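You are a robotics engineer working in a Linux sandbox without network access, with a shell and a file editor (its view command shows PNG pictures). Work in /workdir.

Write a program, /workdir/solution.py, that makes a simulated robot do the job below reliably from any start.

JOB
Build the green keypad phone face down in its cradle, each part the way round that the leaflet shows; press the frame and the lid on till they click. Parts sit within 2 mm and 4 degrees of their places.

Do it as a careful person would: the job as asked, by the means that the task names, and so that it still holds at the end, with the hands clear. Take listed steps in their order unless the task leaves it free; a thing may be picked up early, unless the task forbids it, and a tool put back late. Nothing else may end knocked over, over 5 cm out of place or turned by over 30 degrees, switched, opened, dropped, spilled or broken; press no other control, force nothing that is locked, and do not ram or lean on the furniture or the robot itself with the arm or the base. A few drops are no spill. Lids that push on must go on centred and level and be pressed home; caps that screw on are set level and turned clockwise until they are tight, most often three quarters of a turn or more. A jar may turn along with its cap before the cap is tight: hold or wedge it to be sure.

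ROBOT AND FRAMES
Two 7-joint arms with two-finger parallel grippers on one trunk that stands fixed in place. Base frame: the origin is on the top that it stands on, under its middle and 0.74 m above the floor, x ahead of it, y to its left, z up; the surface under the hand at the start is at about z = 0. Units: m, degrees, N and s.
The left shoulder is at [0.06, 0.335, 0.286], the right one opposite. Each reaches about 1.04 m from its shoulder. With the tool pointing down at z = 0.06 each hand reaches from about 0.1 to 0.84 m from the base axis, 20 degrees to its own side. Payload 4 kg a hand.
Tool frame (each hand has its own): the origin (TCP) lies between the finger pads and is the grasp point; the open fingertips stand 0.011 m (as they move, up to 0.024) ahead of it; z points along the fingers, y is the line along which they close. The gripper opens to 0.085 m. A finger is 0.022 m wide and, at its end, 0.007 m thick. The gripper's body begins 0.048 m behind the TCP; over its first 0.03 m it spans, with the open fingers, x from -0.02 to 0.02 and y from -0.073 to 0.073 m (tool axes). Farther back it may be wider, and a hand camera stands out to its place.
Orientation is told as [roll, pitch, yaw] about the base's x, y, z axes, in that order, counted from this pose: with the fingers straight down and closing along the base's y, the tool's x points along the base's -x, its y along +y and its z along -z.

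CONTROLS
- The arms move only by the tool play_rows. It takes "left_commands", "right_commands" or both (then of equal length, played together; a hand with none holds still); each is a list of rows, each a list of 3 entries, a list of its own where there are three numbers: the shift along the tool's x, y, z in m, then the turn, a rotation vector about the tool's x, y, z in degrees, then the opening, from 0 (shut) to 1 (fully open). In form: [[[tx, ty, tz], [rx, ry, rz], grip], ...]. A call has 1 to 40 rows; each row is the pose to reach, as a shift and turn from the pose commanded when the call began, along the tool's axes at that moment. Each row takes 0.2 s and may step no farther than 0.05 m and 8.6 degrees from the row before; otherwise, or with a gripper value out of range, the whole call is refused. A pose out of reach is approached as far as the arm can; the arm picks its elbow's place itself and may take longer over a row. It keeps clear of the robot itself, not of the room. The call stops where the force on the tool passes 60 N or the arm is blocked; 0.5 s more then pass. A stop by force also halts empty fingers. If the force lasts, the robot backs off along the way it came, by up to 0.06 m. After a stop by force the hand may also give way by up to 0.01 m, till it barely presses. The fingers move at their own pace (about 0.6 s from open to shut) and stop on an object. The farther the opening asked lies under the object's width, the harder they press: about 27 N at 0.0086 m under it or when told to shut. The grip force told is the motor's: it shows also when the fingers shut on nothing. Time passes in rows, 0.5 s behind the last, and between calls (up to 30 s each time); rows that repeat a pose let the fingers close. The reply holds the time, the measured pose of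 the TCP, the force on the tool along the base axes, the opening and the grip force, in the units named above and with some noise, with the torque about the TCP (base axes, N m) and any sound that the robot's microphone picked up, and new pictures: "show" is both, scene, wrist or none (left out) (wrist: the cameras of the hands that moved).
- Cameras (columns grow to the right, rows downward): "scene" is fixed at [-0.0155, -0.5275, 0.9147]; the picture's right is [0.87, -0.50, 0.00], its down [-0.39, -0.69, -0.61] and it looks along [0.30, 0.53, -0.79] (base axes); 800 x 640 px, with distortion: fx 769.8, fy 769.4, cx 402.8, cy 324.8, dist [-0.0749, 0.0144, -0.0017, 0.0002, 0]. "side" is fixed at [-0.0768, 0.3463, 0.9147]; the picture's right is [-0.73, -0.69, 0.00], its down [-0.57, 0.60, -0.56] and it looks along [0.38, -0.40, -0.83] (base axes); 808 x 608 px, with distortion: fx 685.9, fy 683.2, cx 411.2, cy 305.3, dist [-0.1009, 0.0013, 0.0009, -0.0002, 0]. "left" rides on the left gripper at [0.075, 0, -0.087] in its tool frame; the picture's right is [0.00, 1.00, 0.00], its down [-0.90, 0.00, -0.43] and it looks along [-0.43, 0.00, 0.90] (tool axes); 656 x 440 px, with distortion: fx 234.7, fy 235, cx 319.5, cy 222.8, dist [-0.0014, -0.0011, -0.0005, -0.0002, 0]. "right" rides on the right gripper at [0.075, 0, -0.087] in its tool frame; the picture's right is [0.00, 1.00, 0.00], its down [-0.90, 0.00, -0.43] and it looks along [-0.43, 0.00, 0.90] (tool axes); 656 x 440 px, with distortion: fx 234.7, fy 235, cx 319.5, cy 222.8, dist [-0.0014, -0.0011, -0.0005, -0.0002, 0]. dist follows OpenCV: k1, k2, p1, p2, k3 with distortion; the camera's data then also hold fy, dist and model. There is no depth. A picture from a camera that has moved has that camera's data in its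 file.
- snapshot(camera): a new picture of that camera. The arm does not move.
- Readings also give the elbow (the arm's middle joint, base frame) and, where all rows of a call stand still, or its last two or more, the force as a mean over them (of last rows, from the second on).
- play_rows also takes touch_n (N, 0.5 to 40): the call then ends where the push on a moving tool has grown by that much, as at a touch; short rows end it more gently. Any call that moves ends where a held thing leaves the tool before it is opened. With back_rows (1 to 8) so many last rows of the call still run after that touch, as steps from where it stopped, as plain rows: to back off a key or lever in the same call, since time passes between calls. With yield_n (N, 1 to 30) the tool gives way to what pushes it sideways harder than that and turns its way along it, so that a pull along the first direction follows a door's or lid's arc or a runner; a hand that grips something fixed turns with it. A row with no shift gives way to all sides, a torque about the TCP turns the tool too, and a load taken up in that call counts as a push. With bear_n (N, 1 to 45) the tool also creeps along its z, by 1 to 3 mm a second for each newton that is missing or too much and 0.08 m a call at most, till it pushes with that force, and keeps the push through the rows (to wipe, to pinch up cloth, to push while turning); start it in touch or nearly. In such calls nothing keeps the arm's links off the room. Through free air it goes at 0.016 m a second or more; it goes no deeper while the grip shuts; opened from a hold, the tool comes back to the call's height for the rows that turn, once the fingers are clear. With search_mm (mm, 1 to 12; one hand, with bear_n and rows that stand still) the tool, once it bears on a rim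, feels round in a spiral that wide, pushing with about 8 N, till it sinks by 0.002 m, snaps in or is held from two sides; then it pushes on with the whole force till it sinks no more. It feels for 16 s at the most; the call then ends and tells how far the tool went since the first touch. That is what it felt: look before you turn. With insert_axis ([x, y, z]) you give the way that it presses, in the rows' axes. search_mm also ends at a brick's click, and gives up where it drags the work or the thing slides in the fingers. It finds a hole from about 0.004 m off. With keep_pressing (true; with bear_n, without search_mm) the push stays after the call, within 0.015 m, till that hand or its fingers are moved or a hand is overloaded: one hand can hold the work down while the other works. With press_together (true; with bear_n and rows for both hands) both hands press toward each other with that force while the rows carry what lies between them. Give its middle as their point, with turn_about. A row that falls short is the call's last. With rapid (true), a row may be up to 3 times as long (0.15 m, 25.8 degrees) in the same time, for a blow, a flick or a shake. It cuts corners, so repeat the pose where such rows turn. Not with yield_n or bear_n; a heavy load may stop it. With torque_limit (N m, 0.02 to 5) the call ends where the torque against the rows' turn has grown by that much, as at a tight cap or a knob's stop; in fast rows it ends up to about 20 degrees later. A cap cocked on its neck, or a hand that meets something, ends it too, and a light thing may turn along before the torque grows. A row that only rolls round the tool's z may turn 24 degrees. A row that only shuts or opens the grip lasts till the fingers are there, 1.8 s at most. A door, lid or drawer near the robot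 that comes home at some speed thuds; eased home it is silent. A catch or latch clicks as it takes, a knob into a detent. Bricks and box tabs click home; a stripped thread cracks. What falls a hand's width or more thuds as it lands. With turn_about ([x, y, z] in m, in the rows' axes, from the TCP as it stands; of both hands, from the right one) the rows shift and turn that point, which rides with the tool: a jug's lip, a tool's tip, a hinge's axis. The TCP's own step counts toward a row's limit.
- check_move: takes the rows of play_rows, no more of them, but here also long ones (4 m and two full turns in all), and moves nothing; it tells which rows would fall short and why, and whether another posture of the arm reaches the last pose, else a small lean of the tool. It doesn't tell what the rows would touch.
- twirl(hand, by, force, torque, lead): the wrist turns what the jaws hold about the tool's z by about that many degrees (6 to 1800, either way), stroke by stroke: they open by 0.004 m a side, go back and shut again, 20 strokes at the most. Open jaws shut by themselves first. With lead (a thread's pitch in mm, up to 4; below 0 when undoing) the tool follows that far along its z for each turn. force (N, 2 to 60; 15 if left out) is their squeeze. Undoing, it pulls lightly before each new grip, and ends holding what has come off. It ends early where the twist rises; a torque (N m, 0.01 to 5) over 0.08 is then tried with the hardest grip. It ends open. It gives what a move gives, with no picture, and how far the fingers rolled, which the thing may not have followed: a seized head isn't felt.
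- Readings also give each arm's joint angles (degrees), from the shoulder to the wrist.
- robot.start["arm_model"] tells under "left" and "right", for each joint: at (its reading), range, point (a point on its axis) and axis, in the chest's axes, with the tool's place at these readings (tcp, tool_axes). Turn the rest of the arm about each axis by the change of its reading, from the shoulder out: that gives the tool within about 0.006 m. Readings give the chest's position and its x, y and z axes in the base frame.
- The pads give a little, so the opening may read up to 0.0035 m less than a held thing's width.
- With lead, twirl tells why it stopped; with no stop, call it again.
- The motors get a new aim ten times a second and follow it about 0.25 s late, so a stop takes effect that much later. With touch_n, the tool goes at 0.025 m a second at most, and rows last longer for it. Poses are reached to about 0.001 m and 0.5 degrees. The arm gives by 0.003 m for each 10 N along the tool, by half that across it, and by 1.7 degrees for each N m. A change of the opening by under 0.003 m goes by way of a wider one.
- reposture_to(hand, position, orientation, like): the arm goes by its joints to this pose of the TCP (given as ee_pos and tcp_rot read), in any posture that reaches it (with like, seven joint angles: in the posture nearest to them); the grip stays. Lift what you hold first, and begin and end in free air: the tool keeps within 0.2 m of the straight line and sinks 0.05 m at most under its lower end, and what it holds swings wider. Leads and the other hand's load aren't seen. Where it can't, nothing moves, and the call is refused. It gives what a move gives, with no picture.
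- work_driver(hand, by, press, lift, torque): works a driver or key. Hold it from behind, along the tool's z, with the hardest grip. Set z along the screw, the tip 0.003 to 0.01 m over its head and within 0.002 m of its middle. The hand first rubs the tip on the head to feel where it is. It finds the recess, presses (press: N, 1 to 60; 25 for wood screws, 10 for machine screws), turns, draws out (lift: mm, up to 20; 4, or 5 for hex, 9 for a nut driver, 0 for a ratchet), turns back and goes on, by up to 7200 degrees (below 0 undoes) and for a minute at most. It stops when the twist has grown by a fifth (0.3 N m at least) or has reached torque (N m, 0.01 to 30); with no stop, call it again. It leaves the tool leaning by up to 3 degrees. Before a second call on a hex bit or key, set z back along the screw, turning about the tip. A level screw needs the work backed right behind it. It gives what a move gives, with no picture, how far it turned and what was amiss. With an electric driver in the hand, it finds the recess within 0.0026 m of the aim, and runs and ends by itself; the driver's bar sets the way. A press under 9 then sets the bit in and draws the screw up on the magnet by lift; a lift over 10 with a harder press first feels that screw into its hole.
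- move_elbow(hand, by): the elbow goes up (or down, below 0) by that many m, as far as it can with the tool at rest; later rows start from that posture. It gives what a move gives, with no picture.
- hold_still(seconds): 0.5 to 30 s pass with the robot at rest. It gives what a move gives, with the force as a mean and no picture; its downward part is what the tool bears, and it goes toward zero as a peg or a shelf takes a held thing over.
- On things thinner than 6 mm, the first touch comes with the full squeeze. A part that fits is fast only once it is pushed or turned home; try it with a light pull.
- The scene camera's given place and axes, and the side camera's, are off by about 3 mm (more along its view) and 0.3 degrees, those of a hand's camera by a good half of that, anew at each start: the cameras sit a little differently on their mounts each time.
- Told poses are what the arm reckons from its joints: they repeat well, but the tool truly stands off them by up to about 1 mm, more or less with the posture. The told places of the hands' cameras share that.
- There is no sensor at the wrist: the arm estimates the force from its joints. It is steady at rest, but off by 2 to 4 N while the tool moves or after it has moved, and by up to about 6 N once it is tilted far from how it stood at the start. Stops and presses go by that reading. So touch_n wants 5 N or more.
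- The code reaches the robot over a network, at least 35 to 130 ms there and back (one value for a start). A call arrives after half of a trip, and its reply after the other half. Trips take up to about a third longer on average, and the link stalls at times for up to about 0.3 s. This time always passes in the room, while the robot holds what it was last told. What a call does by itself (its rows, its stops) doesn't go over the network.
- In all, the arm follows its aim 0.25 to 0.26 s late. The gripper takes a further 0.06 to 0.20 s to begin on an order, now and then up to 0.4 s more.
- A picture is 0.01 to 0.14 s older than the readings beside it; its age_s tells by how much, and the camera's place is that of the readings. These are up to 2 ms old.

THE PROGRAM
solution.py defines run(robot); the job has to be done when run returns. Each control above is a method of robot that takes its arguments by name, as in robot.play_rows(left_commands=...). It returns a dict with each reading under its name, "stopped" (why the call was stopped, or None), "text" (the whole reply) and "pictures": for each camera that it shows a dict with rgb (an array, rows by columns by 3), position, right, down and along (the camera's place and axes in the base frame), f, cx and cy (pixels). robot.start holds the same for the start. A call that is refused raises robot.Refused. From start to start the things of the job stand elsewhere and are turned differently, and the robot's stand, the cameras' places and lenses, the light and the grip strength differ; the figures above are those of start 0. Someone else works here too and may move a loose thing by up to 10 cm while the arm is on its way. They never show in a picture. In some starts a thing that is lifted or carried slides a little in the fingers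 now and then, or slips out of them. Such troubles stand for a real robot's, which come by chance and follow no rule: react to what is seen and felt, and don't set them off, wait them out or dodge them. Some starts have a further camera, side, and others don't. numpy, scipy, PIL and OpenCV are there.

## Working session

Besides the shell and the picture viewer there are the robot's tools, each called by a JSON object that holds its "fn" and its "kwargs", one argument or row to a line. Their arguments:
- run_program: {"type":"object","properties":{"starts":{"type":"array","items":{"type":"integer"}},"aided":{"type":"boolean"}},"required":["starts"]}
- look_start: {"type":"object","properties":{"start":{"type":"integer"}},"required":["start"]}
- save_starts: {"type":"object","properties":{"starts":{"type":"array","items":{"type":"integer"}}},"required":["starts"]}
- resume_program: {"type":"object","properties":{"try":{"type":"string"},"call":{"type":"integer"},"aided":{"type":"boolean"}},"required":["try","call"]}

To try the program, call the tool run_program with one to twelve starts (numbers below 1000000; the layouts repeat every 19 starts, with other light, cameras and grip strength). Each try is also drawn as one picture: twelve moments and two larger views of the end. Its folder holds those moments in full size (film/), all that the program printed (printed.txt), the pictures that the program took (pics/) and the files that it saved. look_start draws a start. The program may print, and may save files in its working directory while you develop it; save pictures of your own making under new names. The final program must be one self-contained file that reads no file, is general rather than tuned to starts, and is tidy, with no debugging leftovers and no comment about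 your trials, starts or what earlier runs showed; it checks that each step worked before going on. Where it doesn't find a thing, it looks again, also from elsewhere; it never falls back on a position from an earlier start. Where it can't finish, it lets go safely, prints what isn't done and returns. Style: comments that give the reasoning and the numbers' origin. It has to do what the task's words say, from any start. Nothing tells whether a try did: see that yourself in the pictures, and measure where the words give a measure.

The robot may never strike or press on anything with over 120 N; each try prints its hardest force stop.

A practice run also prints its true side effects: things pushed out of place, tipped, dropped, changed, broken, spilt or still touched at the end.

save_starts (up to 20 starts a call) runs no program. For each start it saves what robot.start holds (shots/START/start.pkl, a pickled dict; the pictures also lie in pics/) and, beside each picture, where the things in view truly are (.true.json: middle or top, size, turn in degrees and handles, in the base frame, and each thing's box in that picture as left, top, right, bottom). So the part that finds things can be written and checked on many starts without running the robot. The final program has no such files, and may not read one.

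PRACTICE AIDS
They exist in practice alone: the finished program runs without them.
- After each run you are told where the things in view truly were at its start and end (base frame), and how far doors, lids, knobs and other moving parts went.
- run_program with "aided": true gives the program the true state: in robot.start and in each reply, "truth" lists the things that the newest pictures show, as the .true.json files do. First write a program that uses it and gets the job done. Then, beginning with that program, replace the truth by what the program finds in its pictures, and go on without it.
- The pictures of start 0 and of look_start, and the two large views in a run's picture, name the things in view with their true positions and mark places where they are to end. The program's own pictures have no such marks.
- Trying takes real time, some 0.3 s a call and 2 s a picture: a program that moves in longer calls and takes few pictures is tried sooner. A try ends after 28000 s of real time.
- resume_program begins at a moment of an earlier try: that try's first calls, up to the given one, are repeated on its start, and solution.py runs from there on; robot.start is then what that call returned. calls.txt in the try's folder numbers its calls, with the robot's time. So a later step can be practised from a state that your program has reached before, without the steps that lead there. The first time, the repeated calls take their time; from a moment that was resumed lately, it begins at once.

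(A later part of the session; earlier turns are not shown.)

View /workdir/out/m1.png

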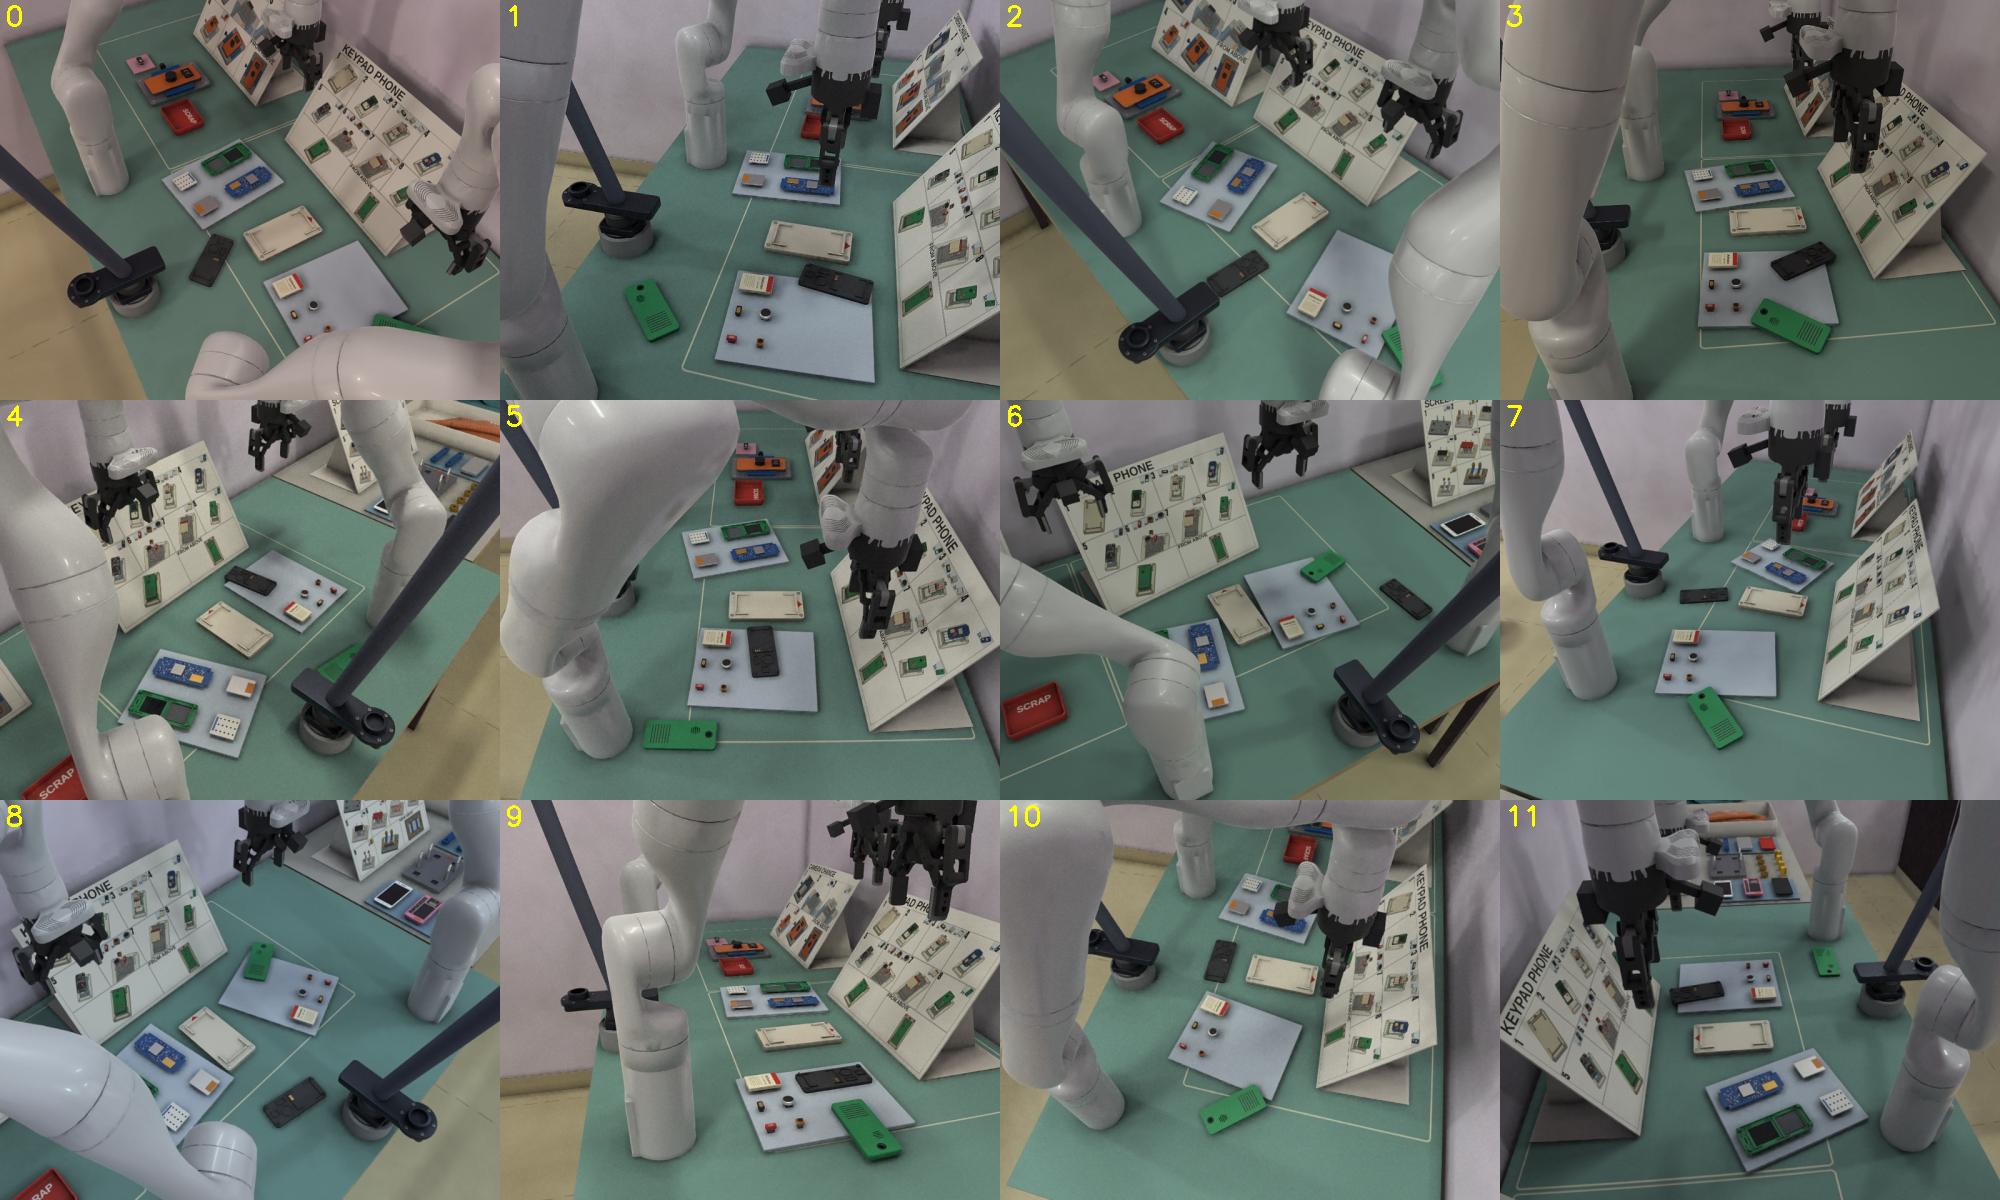

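View /workdir/out/m2.png

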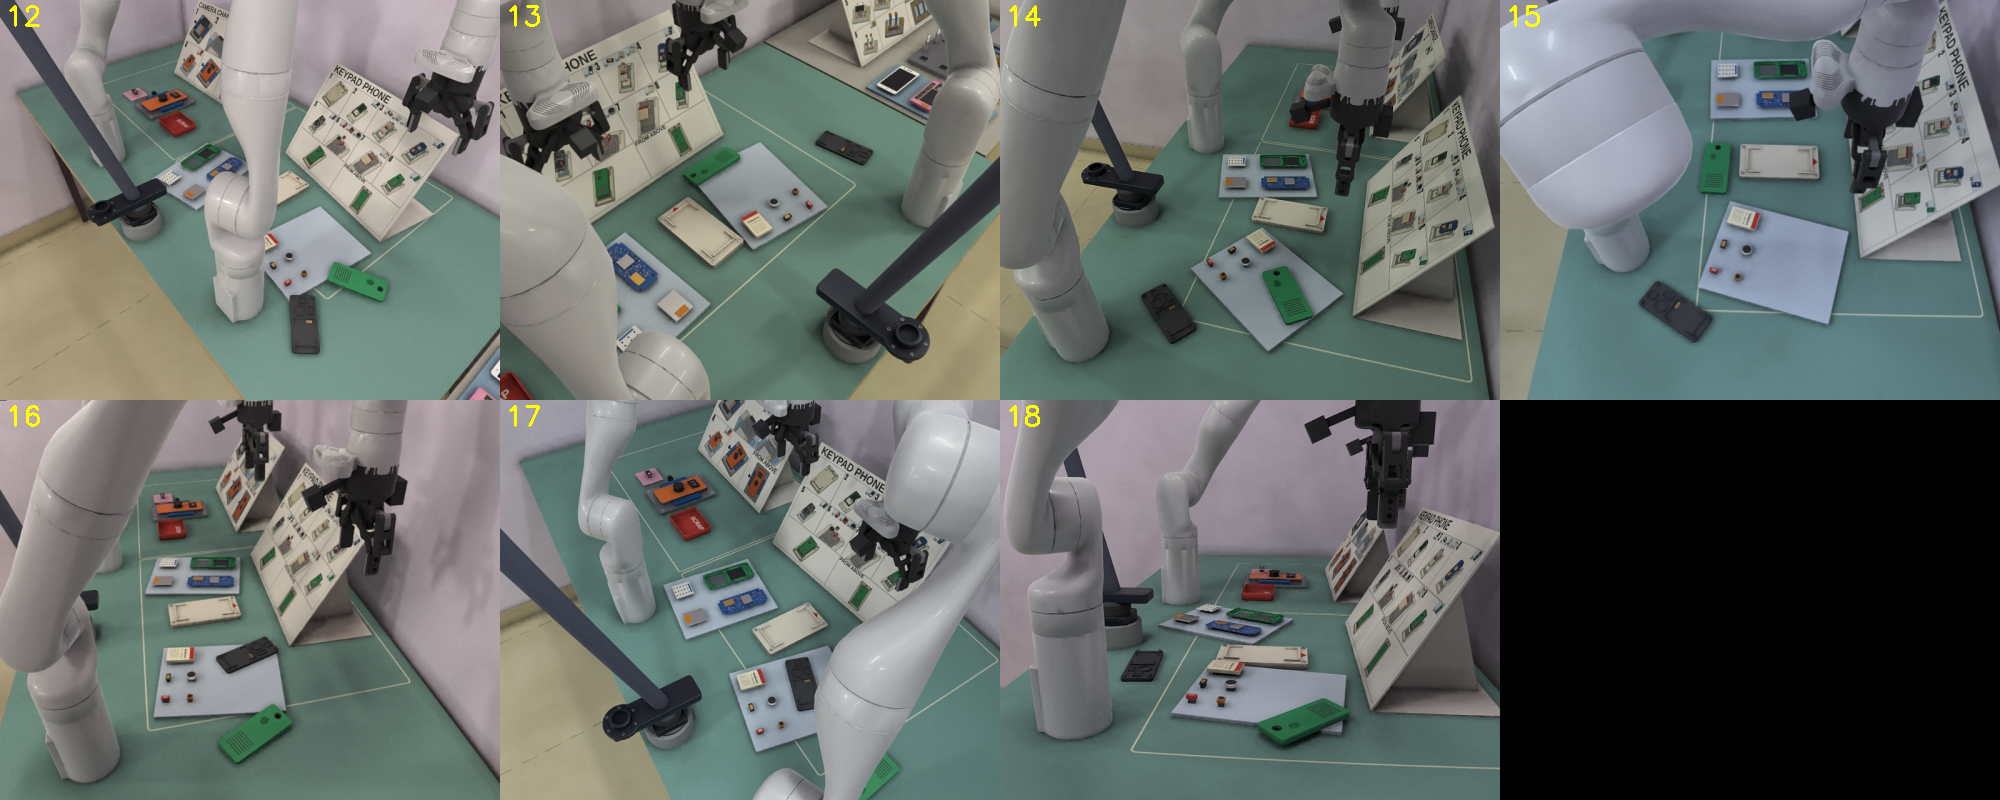

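```bash
cd /workdir; cat > dev/base.py <<'E'
import numpy as np, cv2, pickle, json
from scipy.spatial.transform import Rotation as Rot
R0=np.diag([-1.,1.,-1.])
def rpy(r,p,y): return Rot.from_euler('xyz',[r,p,y],degrees=True).as_matrix()@R0
class Arm:
    def __init__(s,robot,side,st):
        s.robot=robot; s.side=side; s.grip=st[side+'_gripper_width']/0.0851; s.grip=min(1,s.grip); s.read(st)
    def read(s,r):
        s.last=r; s.p=np.array(r[s.side+'_ee_pos'],float); s.R=rpy(*r[s.side+'_tcp_rot'])
        s.f=np.array(r[s.side+'_force']); s.w=r[s.side+'_gripper_width']
    def rows(s,p,R=None,grip=None,step=0.04,ang=8,hold=0):
        R=s.R if R is None else R
        if grip is not None: s.grip=grip
        d=s.R.T@(np.array(p)-s.p); rv=Rot.from_matrix(s.R.T@R).as_rotvec(degrees=True)
        n=int(max(1,np.ceil(np.linalg.norm(d)/step),np.ceil(np.linalg.norm(rv)/ang)))
        rows=[[list(map(float,d*k/n)),list(map(float,rv*k/n)),float(s.grip)] for k in range(1,n+1)]
        return rows+[rows[-1]]*hold
    def move(s,p,R=None,grip=None,step=0.04,ang=8,hold=0,show='none',**kw):
        rows=s.rows(p,R,grip,step,ang,hold)
        r=s.robot.play_rows(**{s.side+'_commands':rows},show=show,**kw)
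        s.read(r)
        if r['stopped']: print('STOP',r['stopped'])
        return r
E
cat dev/base.py > solution.py; cat >> solution.py <<'E'
def run(robot):
    st=robot.start
    L=Arm(robot,'left',st); Rr=Arm(robot,'right',st)
    T={t['name']:t for t in st['truth']} if isinstance(st['truth'],list) else st['truth']
    print(st['truth'])
    log=[]
    def shot(a,tag):
        r=robot.snapshot(camera=a.side); r['tag']=tag; log.append(r); print(tag,a.p,a.last[a.side+'_joint angles'])
        return r
    # leaflet
    lc=np.array([0.611,0.026,0.133]); up=np.array([0.193,0,0.265]); up/=np.linalg.norm(up); n=np.array([-up[2],0,up[0]])
    Rl=rpy(0,-40,0)
    for v in (0.085,0.0,-0.09):
        for y in ((0.15,0.05,-0.05,-0.15) if v!=0 else (-0.15,-0.05,0.05,0.15)):
            tgt=lc+up*(v+0.04)+np.array([0,y,0])+n*0.045
            r=L.move(tgt,Rl,hold=1)
            shot(L,f'leaf{v}_{y}')
    print(r['text'])
    L.move([0.4,0.1,0.15],rpy(0,0,0))
    for nm,p in [('cradle',(0.345,0.0)),('shell',(0.342,0.24)),('logic',(0.354,0.146)),('keypad',(0.218,0.224)),('disp',(0.23,0.13))]:
        L.move([p[0]+0.05,p[1],0.12]); shot(L,nm+'_hi')
        L.move([p[0]+0.05,p[1],0.055]); shot(L,nm+'_lo')
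        L.move([p[0]+0.05,p[1],0.12])
    L.move([0.35,0.35,0.25])
    Rr.move([0.4,-0.3,0.15],rpy(0,0,0))
    for nm,p in [('lid',(0.42,-0.349)),('small',(0.28,-0.235)),('batt',(0.286,-0.145)),('frame',(0.179,0.0))]:
        Rr.move([p[0]+0.05,p[1],0.12]); shot(Rr,nm+'_hi')
        Rr.move([p[0]+0.05,p[1],0.055]); shot(Rr,nm+'_lo')
        Rr.move([p[0]+0.05,p[1],0.12])
    pickle.dump(log,open('log.pkl','wb'))
E
```

```text
(no output)
```

{"fn": "run_program", "kwargs": {
  "starts": [0],
  "aided": true
}}

```text
start 0: the program ran to its end; ended at 57 s after 72 calls; force stops 0; side effects: none; picture: runs/002_start0/film.png
truly, at the start (base frame, m): front shell middle [0.342, 0.24, 0.019], turned -83.0 degrees; rubber keypad middle [0.218, 0.224, 0.017], turned -83.0 degrees; small display middle [0.23, 0.13, 0.017], turned -83.0 degrees; earpiece middle [0.262, -0.206, 0.017], turned -93.0 degrees; logic board middle [0.354, 0.146, 0.017], turned -83.0 degrees; round loudspeaker middle [0.307, -0.208, 0.018], turned -93.0 degrees; square camera middle [0.303, -0.264, 0.018], turned -93.0 degrees; vibration motor middle [0.259, -0.262, 0.018], turned -93.0 degrees; slim battery middle [0.286, -0.145, 0.018], turned -93.0 degrees; middle frame middle [0.179, -0.001, 0.006], turned -51.0 degrees; battery lid middle [0.428, -0.349, 0.009], turned -139.0 degrees; keypad phone leaflet middle [0.611, 0.026, 0.133], turned -90.0 degrees; rear parts board middle [0.362, -0.208, 0.008], turned -93.0 degrees; front parts board middle [0.303, 0.187, 0.008], turned -83.0 degrees; red scrap tray middle [0.31, 0.445, 0.011], turned -90.0 degrees; camera leaflet middle [0.609, 0.6, 0.133], turned -90.0 degrees
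truly, at the end (base frame, m): front shell middle [0.342, 0.24, 0.019], turned -83.0 degrees; rubber keypad middle [0.218, 0.224, 0.017], turned -83.0 degrees; small display middle [0.23, 0.13, 0.017], turned -83.0 degrees; earpiece middle [0.262, -0.206, 0.017], turned -93.0 degrees; logic board middle [0.354, 0.146, 0.017], turned -83.0 degrees; round loudspeaker middle [0.307, -0.208, 0.018], turned -93.0 degrees; square camera middle [0.303, -0.264, 0.018], turned -93.0 degrees; vibration motor middle [0.259, -0.262, 0.018], turned -93.0 degrees; slim battery middle [0.286, -0.145, 0.018], turned -93.0 degrees; middle frame middle [0.179, -0.001, 0.006], turned -51.0 degrees; battery lid middle [0.428, -0.349, 0.009], turned -139.0 degrees; front parts board middle [0.303, 0.187, 0.008], turned -83.0 degrees; red scrap tray middle [0.31, 0.445, 0.011], turned -90.0 degrees; rear parts board middle [0.362, -0.208, 0.008], turned -93.0 degrees; orange phone cover middle [0.35, 0.6, 0.031], turned -90.0 degrees; new twin camera middle [0.397, 0.6, 0.022], turned -90.0 degrees
 [0.546  0.1768 0.1186] [23.2, 30.8, -6.9, 128.2, 124.2, 26.5, 31.7]
leaf-0.09_0.05 [0.5441 0.0748 0.1196] [38.0, 34.2, -4.9, 118.1, 99.8, 28.2, 46.0]
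leaf-0.09_-0.05 [ 0.5455 -0.0238  0.1189] [45.0, 40.3, -8.8, 103.6, 80.0, 35.9, 61.3]
leaf-0.09_-0.15 [ 0.5457 -0.1234  0.119 ] [50.0, 48.1, -13.2, 85.9, 69.4, 46.0, 71.9]
t: 18.8
left_ee_pos: [0.5457, -0.1234, 0.119]
left_tcp_rot: [0.0, -40.0, 0.0]
left_force: [1.0, -1.5, 1.1]
left_moment: [0.16, 0.38, 0.07]
left_gripper_width: 0.0851
left_finger_force: 0.0
left_joint angles: [50.0, 48.1, -13.2, 85.9, 69.4, 46.0, 71.9]
left_elbow: [0.2651, 0.094, 0.5679]
right_ee_pos: [0.4502, -0.3049, 0.258]
right_tcp_rot: [-0.1, -0.1, 0.0]
right_force: [0.8, -0.1, -0.4]
right_moment: [0.03, 0.21, -0.02]
right_gripper_width: 0.0851
right_finger_force: 0.1
right_joint angles: [-46.4, 42.6, -88.8, 98.0, 43.1, 83.3, 131.8]
right_elbow: [0.245, -0.5409, 0.6]
left joints allow a turn about the tool's z of: [100.0, -340.0]
chest position: [-0.0001, -0.0002, 0.2857]
chest axes: [[1.0, 0.0, 0.0], [0.0, 1.0, 0.0], [0.0, 0.0, 1.0]]
cradle_hi [3.943e-01 1.000e-04 1.191e-01] [20.2, 40.4, -39.2, 96.3, 30.3, 54.7, 109.2]
cradle_lo [ 0.3957 -0.0007  0.0562] [23.1, 45.7, -34.1, 99.3, 34.1, 45.9, 106.3]
shell_hi [0.3921 0.24   0.1196] [-17.7, 28.3, -43.9, 120.1, 29.1, 42.5, 135.1]
shell_lo [0.3914 0.2406 0.055 ] [-9.5, 35.3, -33.6, 124.0, 38.0, 31.4, 127.2]
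logic_hi [0.4041 0.1454 0.1194] [-1.0, 32.6, -41.5, 111.7, 29.6, 46.8, 123.0]
logic_lo [0.404  0.147  0.0555] [3.7, 39.2, -34.9, 115.4, 37.1, 36.9, 116.8]
keypad_hi [0.2694 0.2232 0.12  ] [-14.3, 16.4, -48.9, 137.9, 22.9, 33.3, 127.2]
keypad_lo [0.2674 0.2252 0.055 ] [5.3, 26.5, -27.6, 143.8, 44.9, 17.2, 106.0]
disp_hi [0.2801 0.1298 0.119 ] [6.3, 23.9, -46.2, 127.7, 28.0, 38.9, 107.6]
disp_lo [0.2803 0.1304 0.0556] [17.5, 31.6, -32.7, 132.2, 40.2, 26.1, 96.6]
lid_hi [ 0.4694 -0.35    0.1188] [-46.3, 54.3, -76.3, 107.6, 57.5, 68.9, 129.3]
lid_lo [ 0.4703 -0.3478  0.0559] [-43.1, 59.0, -69.2, 111.0, 65.2, 62.1, 124.2]
small_hi [ 0.3296 -0.2357  0.1205] [-34.0, 42.4, -80.4, 129.6, 53.6, 56.3, 99.9]
small_lo [ 0.33   -0.2336  0.0548] [-25.3, 48.2, -67.1, 133.7, 67.8, 47.9, 89.0]
batt_hi [ 0.3363 -0.1446  0.119 ] [-14.4, 43.4, -73.7, 121.7, 52.0, 57.1, 91.4]
batt_lo [ 0.3354 -0.1453  0.0556] [-8.1, 48.7, -63.3, 125.6, 63.2, 48.9, 82.9]
frame_hi [ 0.228  -0.0009  0.1197] [19.5, 42.6, -66.9, 115.2, 48.6, 56.5, 68.5]
frame_lo [0.2292 0.0007 0.0557] [24.4, 48.9, -59.0, 118.4, 58.7, 49.2, 61.0]
```

```bash
cd /workdir; ls runs/002_start0 runs/002_start0/pics | head -90; head -c 3000 runs/002_start0/printed.txt; cat runs/002_start0/calls.txt | head; python3 - <<'E'
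import pickle,cv2,numpy as np
log=pickle.load(open('runs/002_start0/log.pkl','rb'))
print([ (r['tag'],list(r.keys())) for r in log[:1]])
ims=[list(r['pictures'].values())[0]['rgb'][:,:,::-1] for r in log[:12]]
cv2.imwrite('out/a.png',np.vstack([np.hstack(ims[i*3:i*3+3]) for i in range(4)]))
E
```

```text
runs/002_start0:
calls.txt
film
film.png
log.pkl
pics
printed.txt
solution.py

runs/002_start0/pics:
000_left.json
000_left.png
000_right.json
000_right.png
000_scene.json
000_scene.png
000_side.json
000_side.png
002_left.json
002_left.png
004_left.json
004_left.png
006_left.json
006_left.png
009_left.json
009_left.png
011_left.json
011_left.png
013_left.json
013_left.png
016_left.json
016_left.png
018_left.json
018_left.png
020_left.json
020_left.png
022_left.json
022_left.png
025_left.json
025_left.png
027_left.json
027_left.png
030_left.json
030_left.png
033_left.json
033_left.png
036_left.json
036_left.png
038_left.json
038_left.png
042_left.json
042_left.png
044_left.json
044_left.png
047_left.json
047_left.png
050_left.json
050_left.png
053_left.json
053_left.png
055_left.json
055_left.png
061_right.json
061_right.png
063_right.json
063_right.png
067_right.json
067_right.png
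069_right.json
069_right.png
072_right.json
072_right.png
074_right.json
074_right.png
078_right.json
078_right.png
080_right.json
080_right.png
[{'name': 'front shell', 'centre': [0.342, 0.24, 0.019], 'size': [0.054, 0.126, 0.008], 'yaw': -83.0, 'tilt': 0, 'foot_top_z': [0.015, 0.024]}, {'name': 'rubber keypad', 'centre': [0.218, 0.224, 0.017], 'size': [0.044, 0.046, 0.003], 'yaw': -83.0, 'tilt': 0, 'foot_top_z': [0.015, 0.018]}, {'name': 'small display', 'centre': [0.23, 0.13, 0.017], 'size': [0.04, 0.05, 0.003], 'yaw': -83.0, 'tilt': 0, 'foot_top_z': [0.015, 0.018]}, {'name': 'earpiece', 'centre': [0.262, -0.206, 0.017], 'size': [0.018, 0.009, 0.003], 'yaw': -93.0, 'tilt': 0, 'foot_top_z': [0.015, 0.018]}, {'name': 'logic board', 'centre': [0.354, 0.146, 0.017], 'size': [0.049, 0.121, 0.005], 'yaw': -83.0, 'tilt': 0, 'foot_top_z': [0.015, 0.02]}, {'name': 'round loudspeaker', 'centre': [0.307, -0.208, 0.018], 'size': [0.02, 0.02, 0.006], 'yaw': -93.0, 'tilt': 0, 'foot_top_z': [0.015, 0.021]}, {'name': 'square camera', 'centre': [0.303, -0.264, 0.018], 'size': [0.011, 0.011, 0.006], 'yaw': -93.0, 'tilt': 0, 'foot_top_z': [0.015, 0.021]}, {'name': 'vibration motor', 'centre': [0.259, -0.262, 0.018], 'size': [0.007, 0.016, 0.006], 'yaw': -93.0, 'tilt': 0, 'foot_top_z': [0.015, 0.021]}, {'name': 'slim battery', 'centre': [0.286, -0.145, 0.018], 'size': [0.038, 0.056, 0.006], 'yaw': -93.0, 'tilt': 0, 'foot_top_z': [0.015, 0.021]}, {'name': 'middle frame', 'centre': [0.179, -0.001, 0.006], 'size': [0.054, 0.126, 0.012], 'yaw': -51.0, 'tilt': 0, 'foot_top_z': [0.0, 0.012]}, {'name': 'battery lid', 'centre': [0.428, -0.349, 0.009], 'size': [0.054, 0.126, 0.009], 'yaw': -139.0, 'tilt': 5, 'foot_top_z': [0.0, 0.018]}, {'name': 'keypad phone leaflet', 'centre': [0.611, 0.026, 0.133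], 'size': [0.42, 0.193, 0.265], 'yaw': -90.0, 'tilt': 0, 'foot_top_z': [0.0, 0.265]}, {'name': 'rear parts board', 'centre': [0.362, -0.208, 0.008], 'size': [0.19, 0.24, 0.015], 'yaw': -93.0, 'tilt': 0, 'foot_top_z': [0.0, 0.015]}, {'name': 'front parts board', 'centre': [0.303, 0.187, 0.008], 'size': [0.19, 0.24, 0.015], 'yaw': -83.0, 'tilt': 0, 'foot_top_z': [0.0, 0.015]}, {'name': 'red scrap tray', 'centre': [0.31, 0.445, 0.011], 'size': [0.11, 0.085, 0.022], 'yaw': -90.0, 'tilt': 0, 'foot_top_z': [0.0, 0.022]}, {'name': 'camera leaflet', 'centre': [0.609, 0.6, 0.133], 'size': [0.42, 0.193, 0.265], 'yaw': -90.0, 'tilt': 0, 'foot_top_z': [0.0, 0.265]}]
leaf0.085_0.15 [0.6484 0.1763 0.2602] [13.0, 22.9, -11.4, 101.6, 47.3, 25.2, 120.0]
leaf0.085_0.05 [0.6477 0.0756 0.2608] [26.3, 28.0, -10.0, 93.3, 50.7, 34.0, 109.2]
leaf0.085_-0.05 [ 0.649 -0.024  0.26 ] [35.4, 35.9, -11.5, 79.2, 49.6, 45.0, 107.0]
leaf0.085_-0.15 [ 0.6482 -0.1239  0.2611] [43.6, 45.3, -12.3, 61.2, 48.4, 55.5, 107.7]
leaf0.0_-0.15 [ 0.5981 -0.1231  0.192 ] [49.0, 44.8, -7.8, 75.6, 54.6, 47.3, 92.4]
leaf0.0_-0.05 [ 0.5978 -0.0241  0.1916] [42.6, 36.1, -5.4, 92.9, 59.2, 36.4, 88.9]
leaf0.0_0.05 [0.5982 0.0758 0.1919] [35.8, 29.1, -1.2, 106.4, 66.6, 25.2, 86.0]
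leaf0.0_0.15 [0.5979 0.1756 0.1918] [31.0, 23.9, 8.9, 116.3, 75.7, 11.8, 84.4]
leaf-0.09_0.151 1.8 s play_rows
2 1.9 s snapshot
3 3.4 s play_rows
4 3.5 s snapshot
5 5.0 s play_rows
6 5.0 s snapshot
7 6.5 s play_rows
8 6.6 s snapshot
9 8.0 s play_rows
10 8.0 s snapshot
[('leaf0.085_0.15', ['stopped', 'text', 'taken', 'truth', 'pictures', 'tag'])]
```

View /workdir/out/a.png

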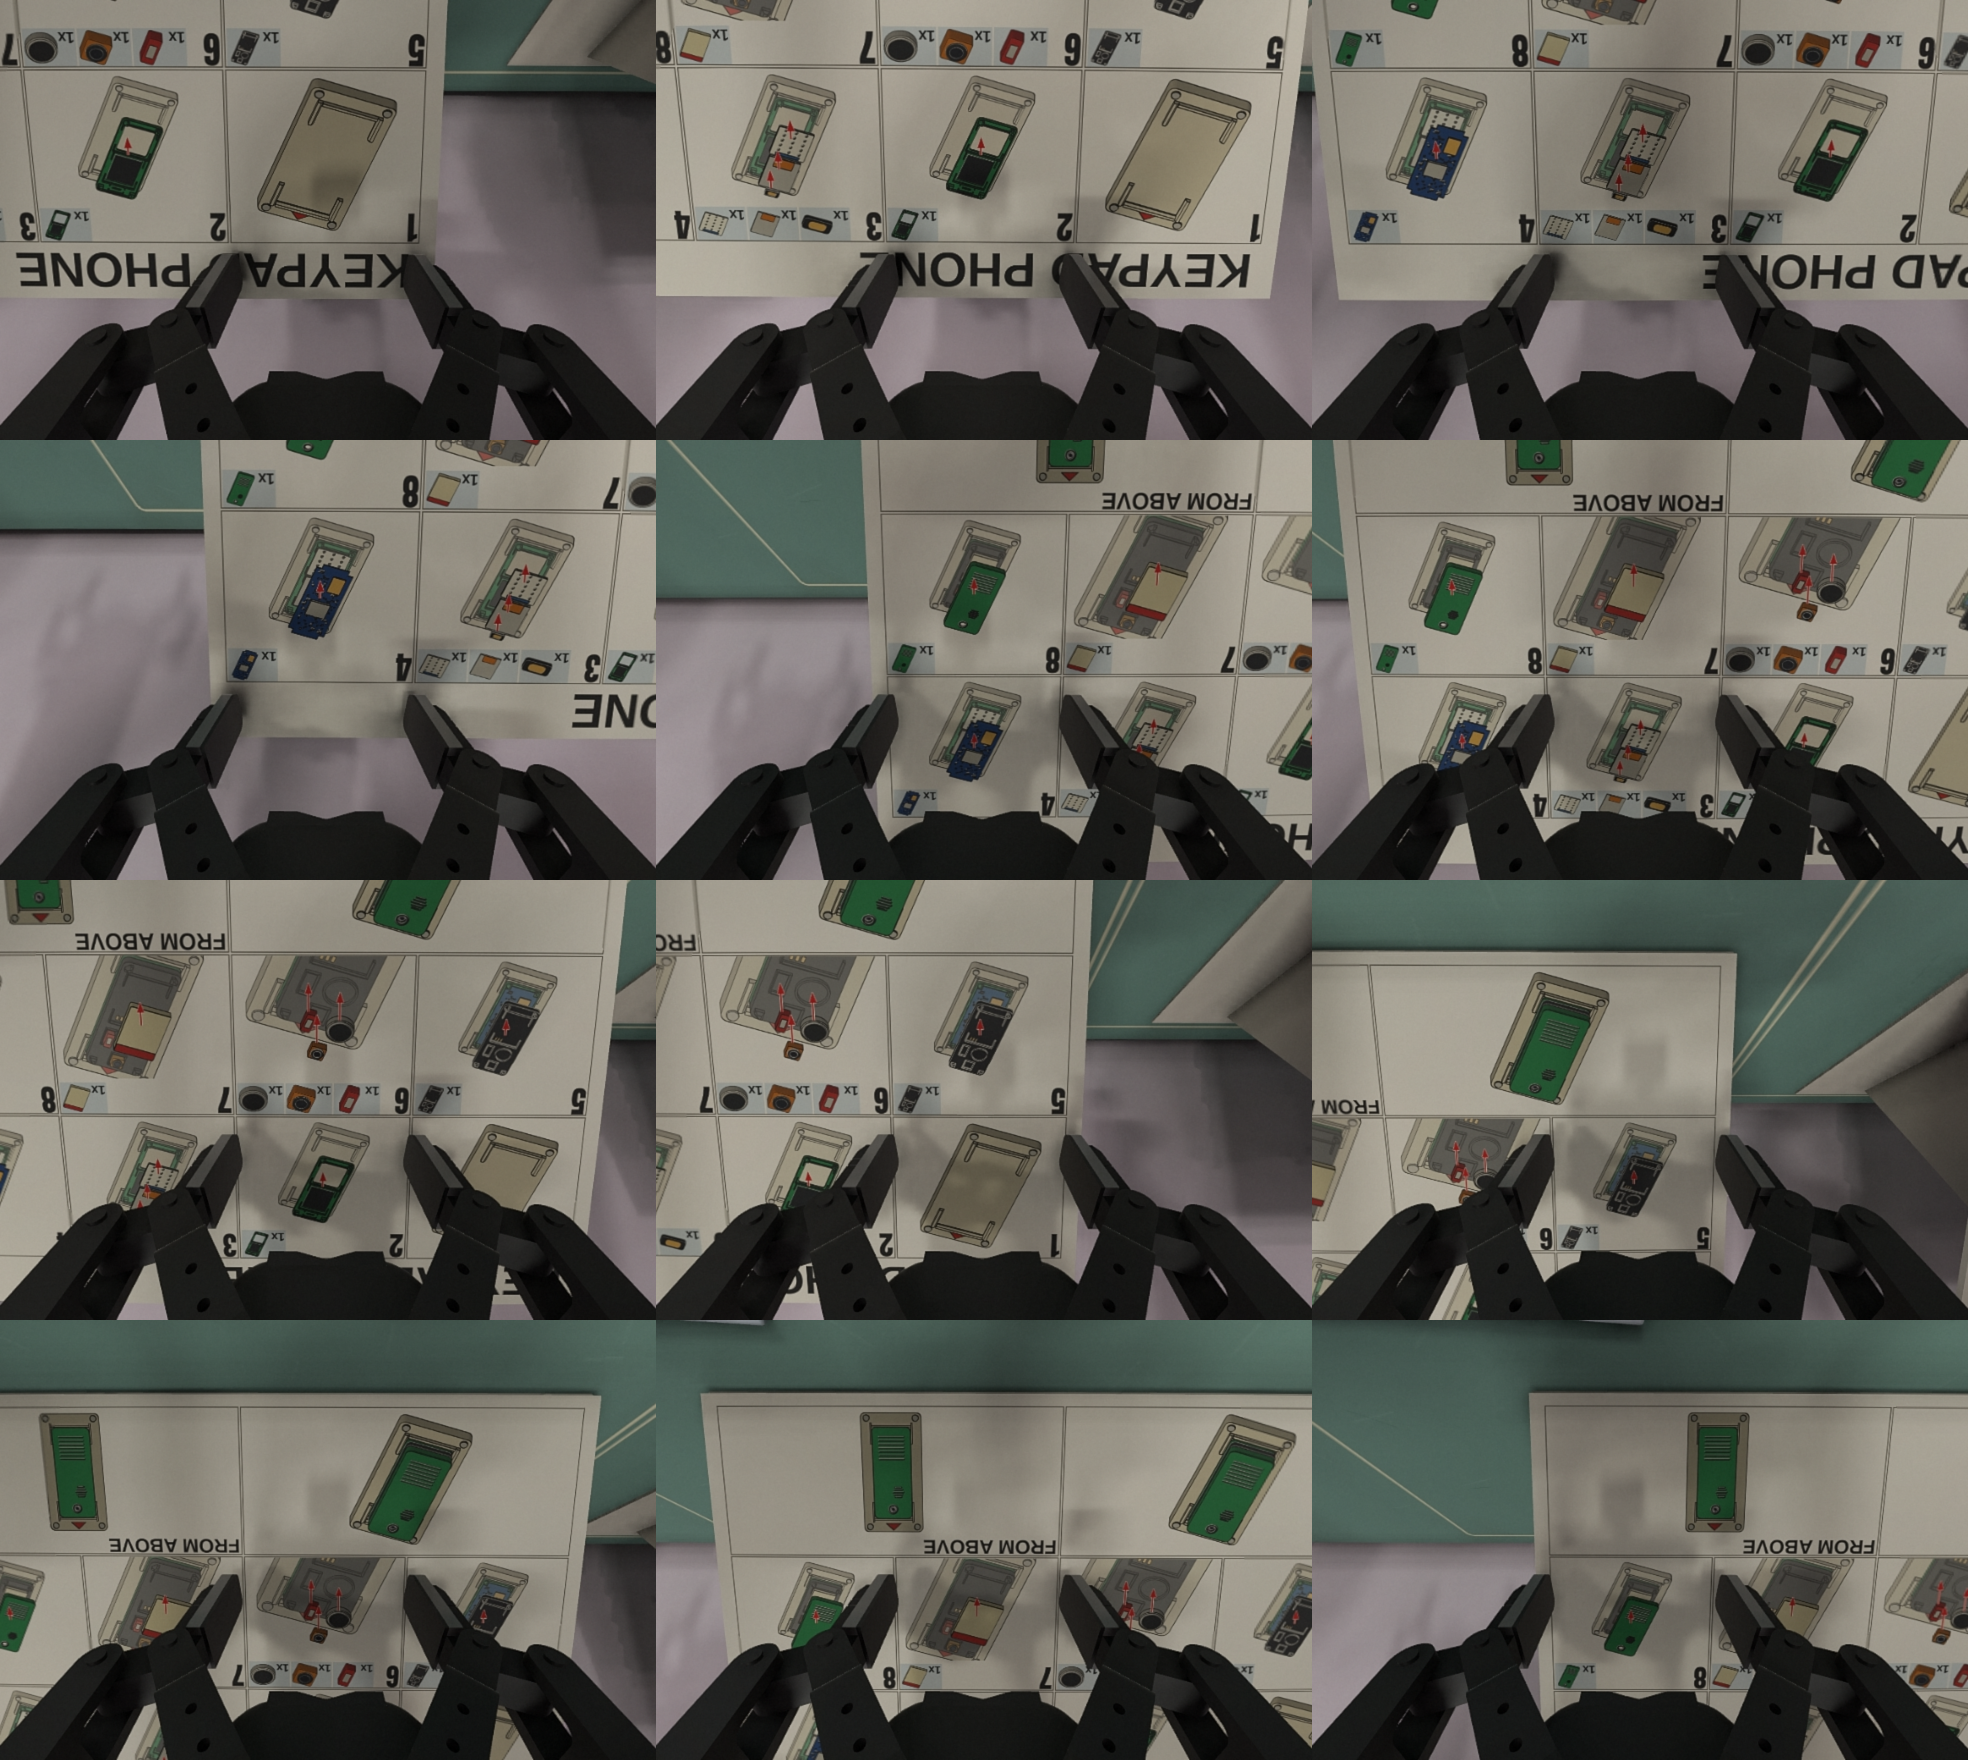

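```bash
cd /workdir; python3 - <<'E'
import pickle,cv2,numpy as np
log=pickle.load(open('runs/002_start0/log.pkl','rb'))
ims=[list(r['pictures'].values())[0]['rgb'][:,:,::-1] for r in log]
def c(i,x0,y0,w=210,h=180,k=3.2):
    a=ims[i][y0:y0+h,x0:x0+w][::-1,::-1]
    return cv2.convertScaleAbs(cv2.resize(a,None,fx=k,fy=k,interpolation=cv2.INTER_CUBIC),alpha=1.45)
cv2.imwrite('out/a.png',np.vstack([np.hstack([c(1,225,65),c(2,220,65),c(3,215,65)]),np.hstack([c(7,225,65),c(6,225,65),c(5,205,65)]),np.hstack([c(4,210,65),c(10,130,80),c(8,130,75)])]))
cv2.imwrite('out/b.png',np.vstack([np.hstack([cv2.convertScaleAbs(a,alpha=1.4) for a in ims[12+i*3:12+i*3+3]]) for i in range(3)]))
cv2.imwrite('out/c.png',np.vstack([np.hstack([cv2.convertScaleAbs(a,alpha=1.4) for a in ims[21+i*3:21+i*3+3]]) for i in range(3)]))
E
```

```text
(no output)
```

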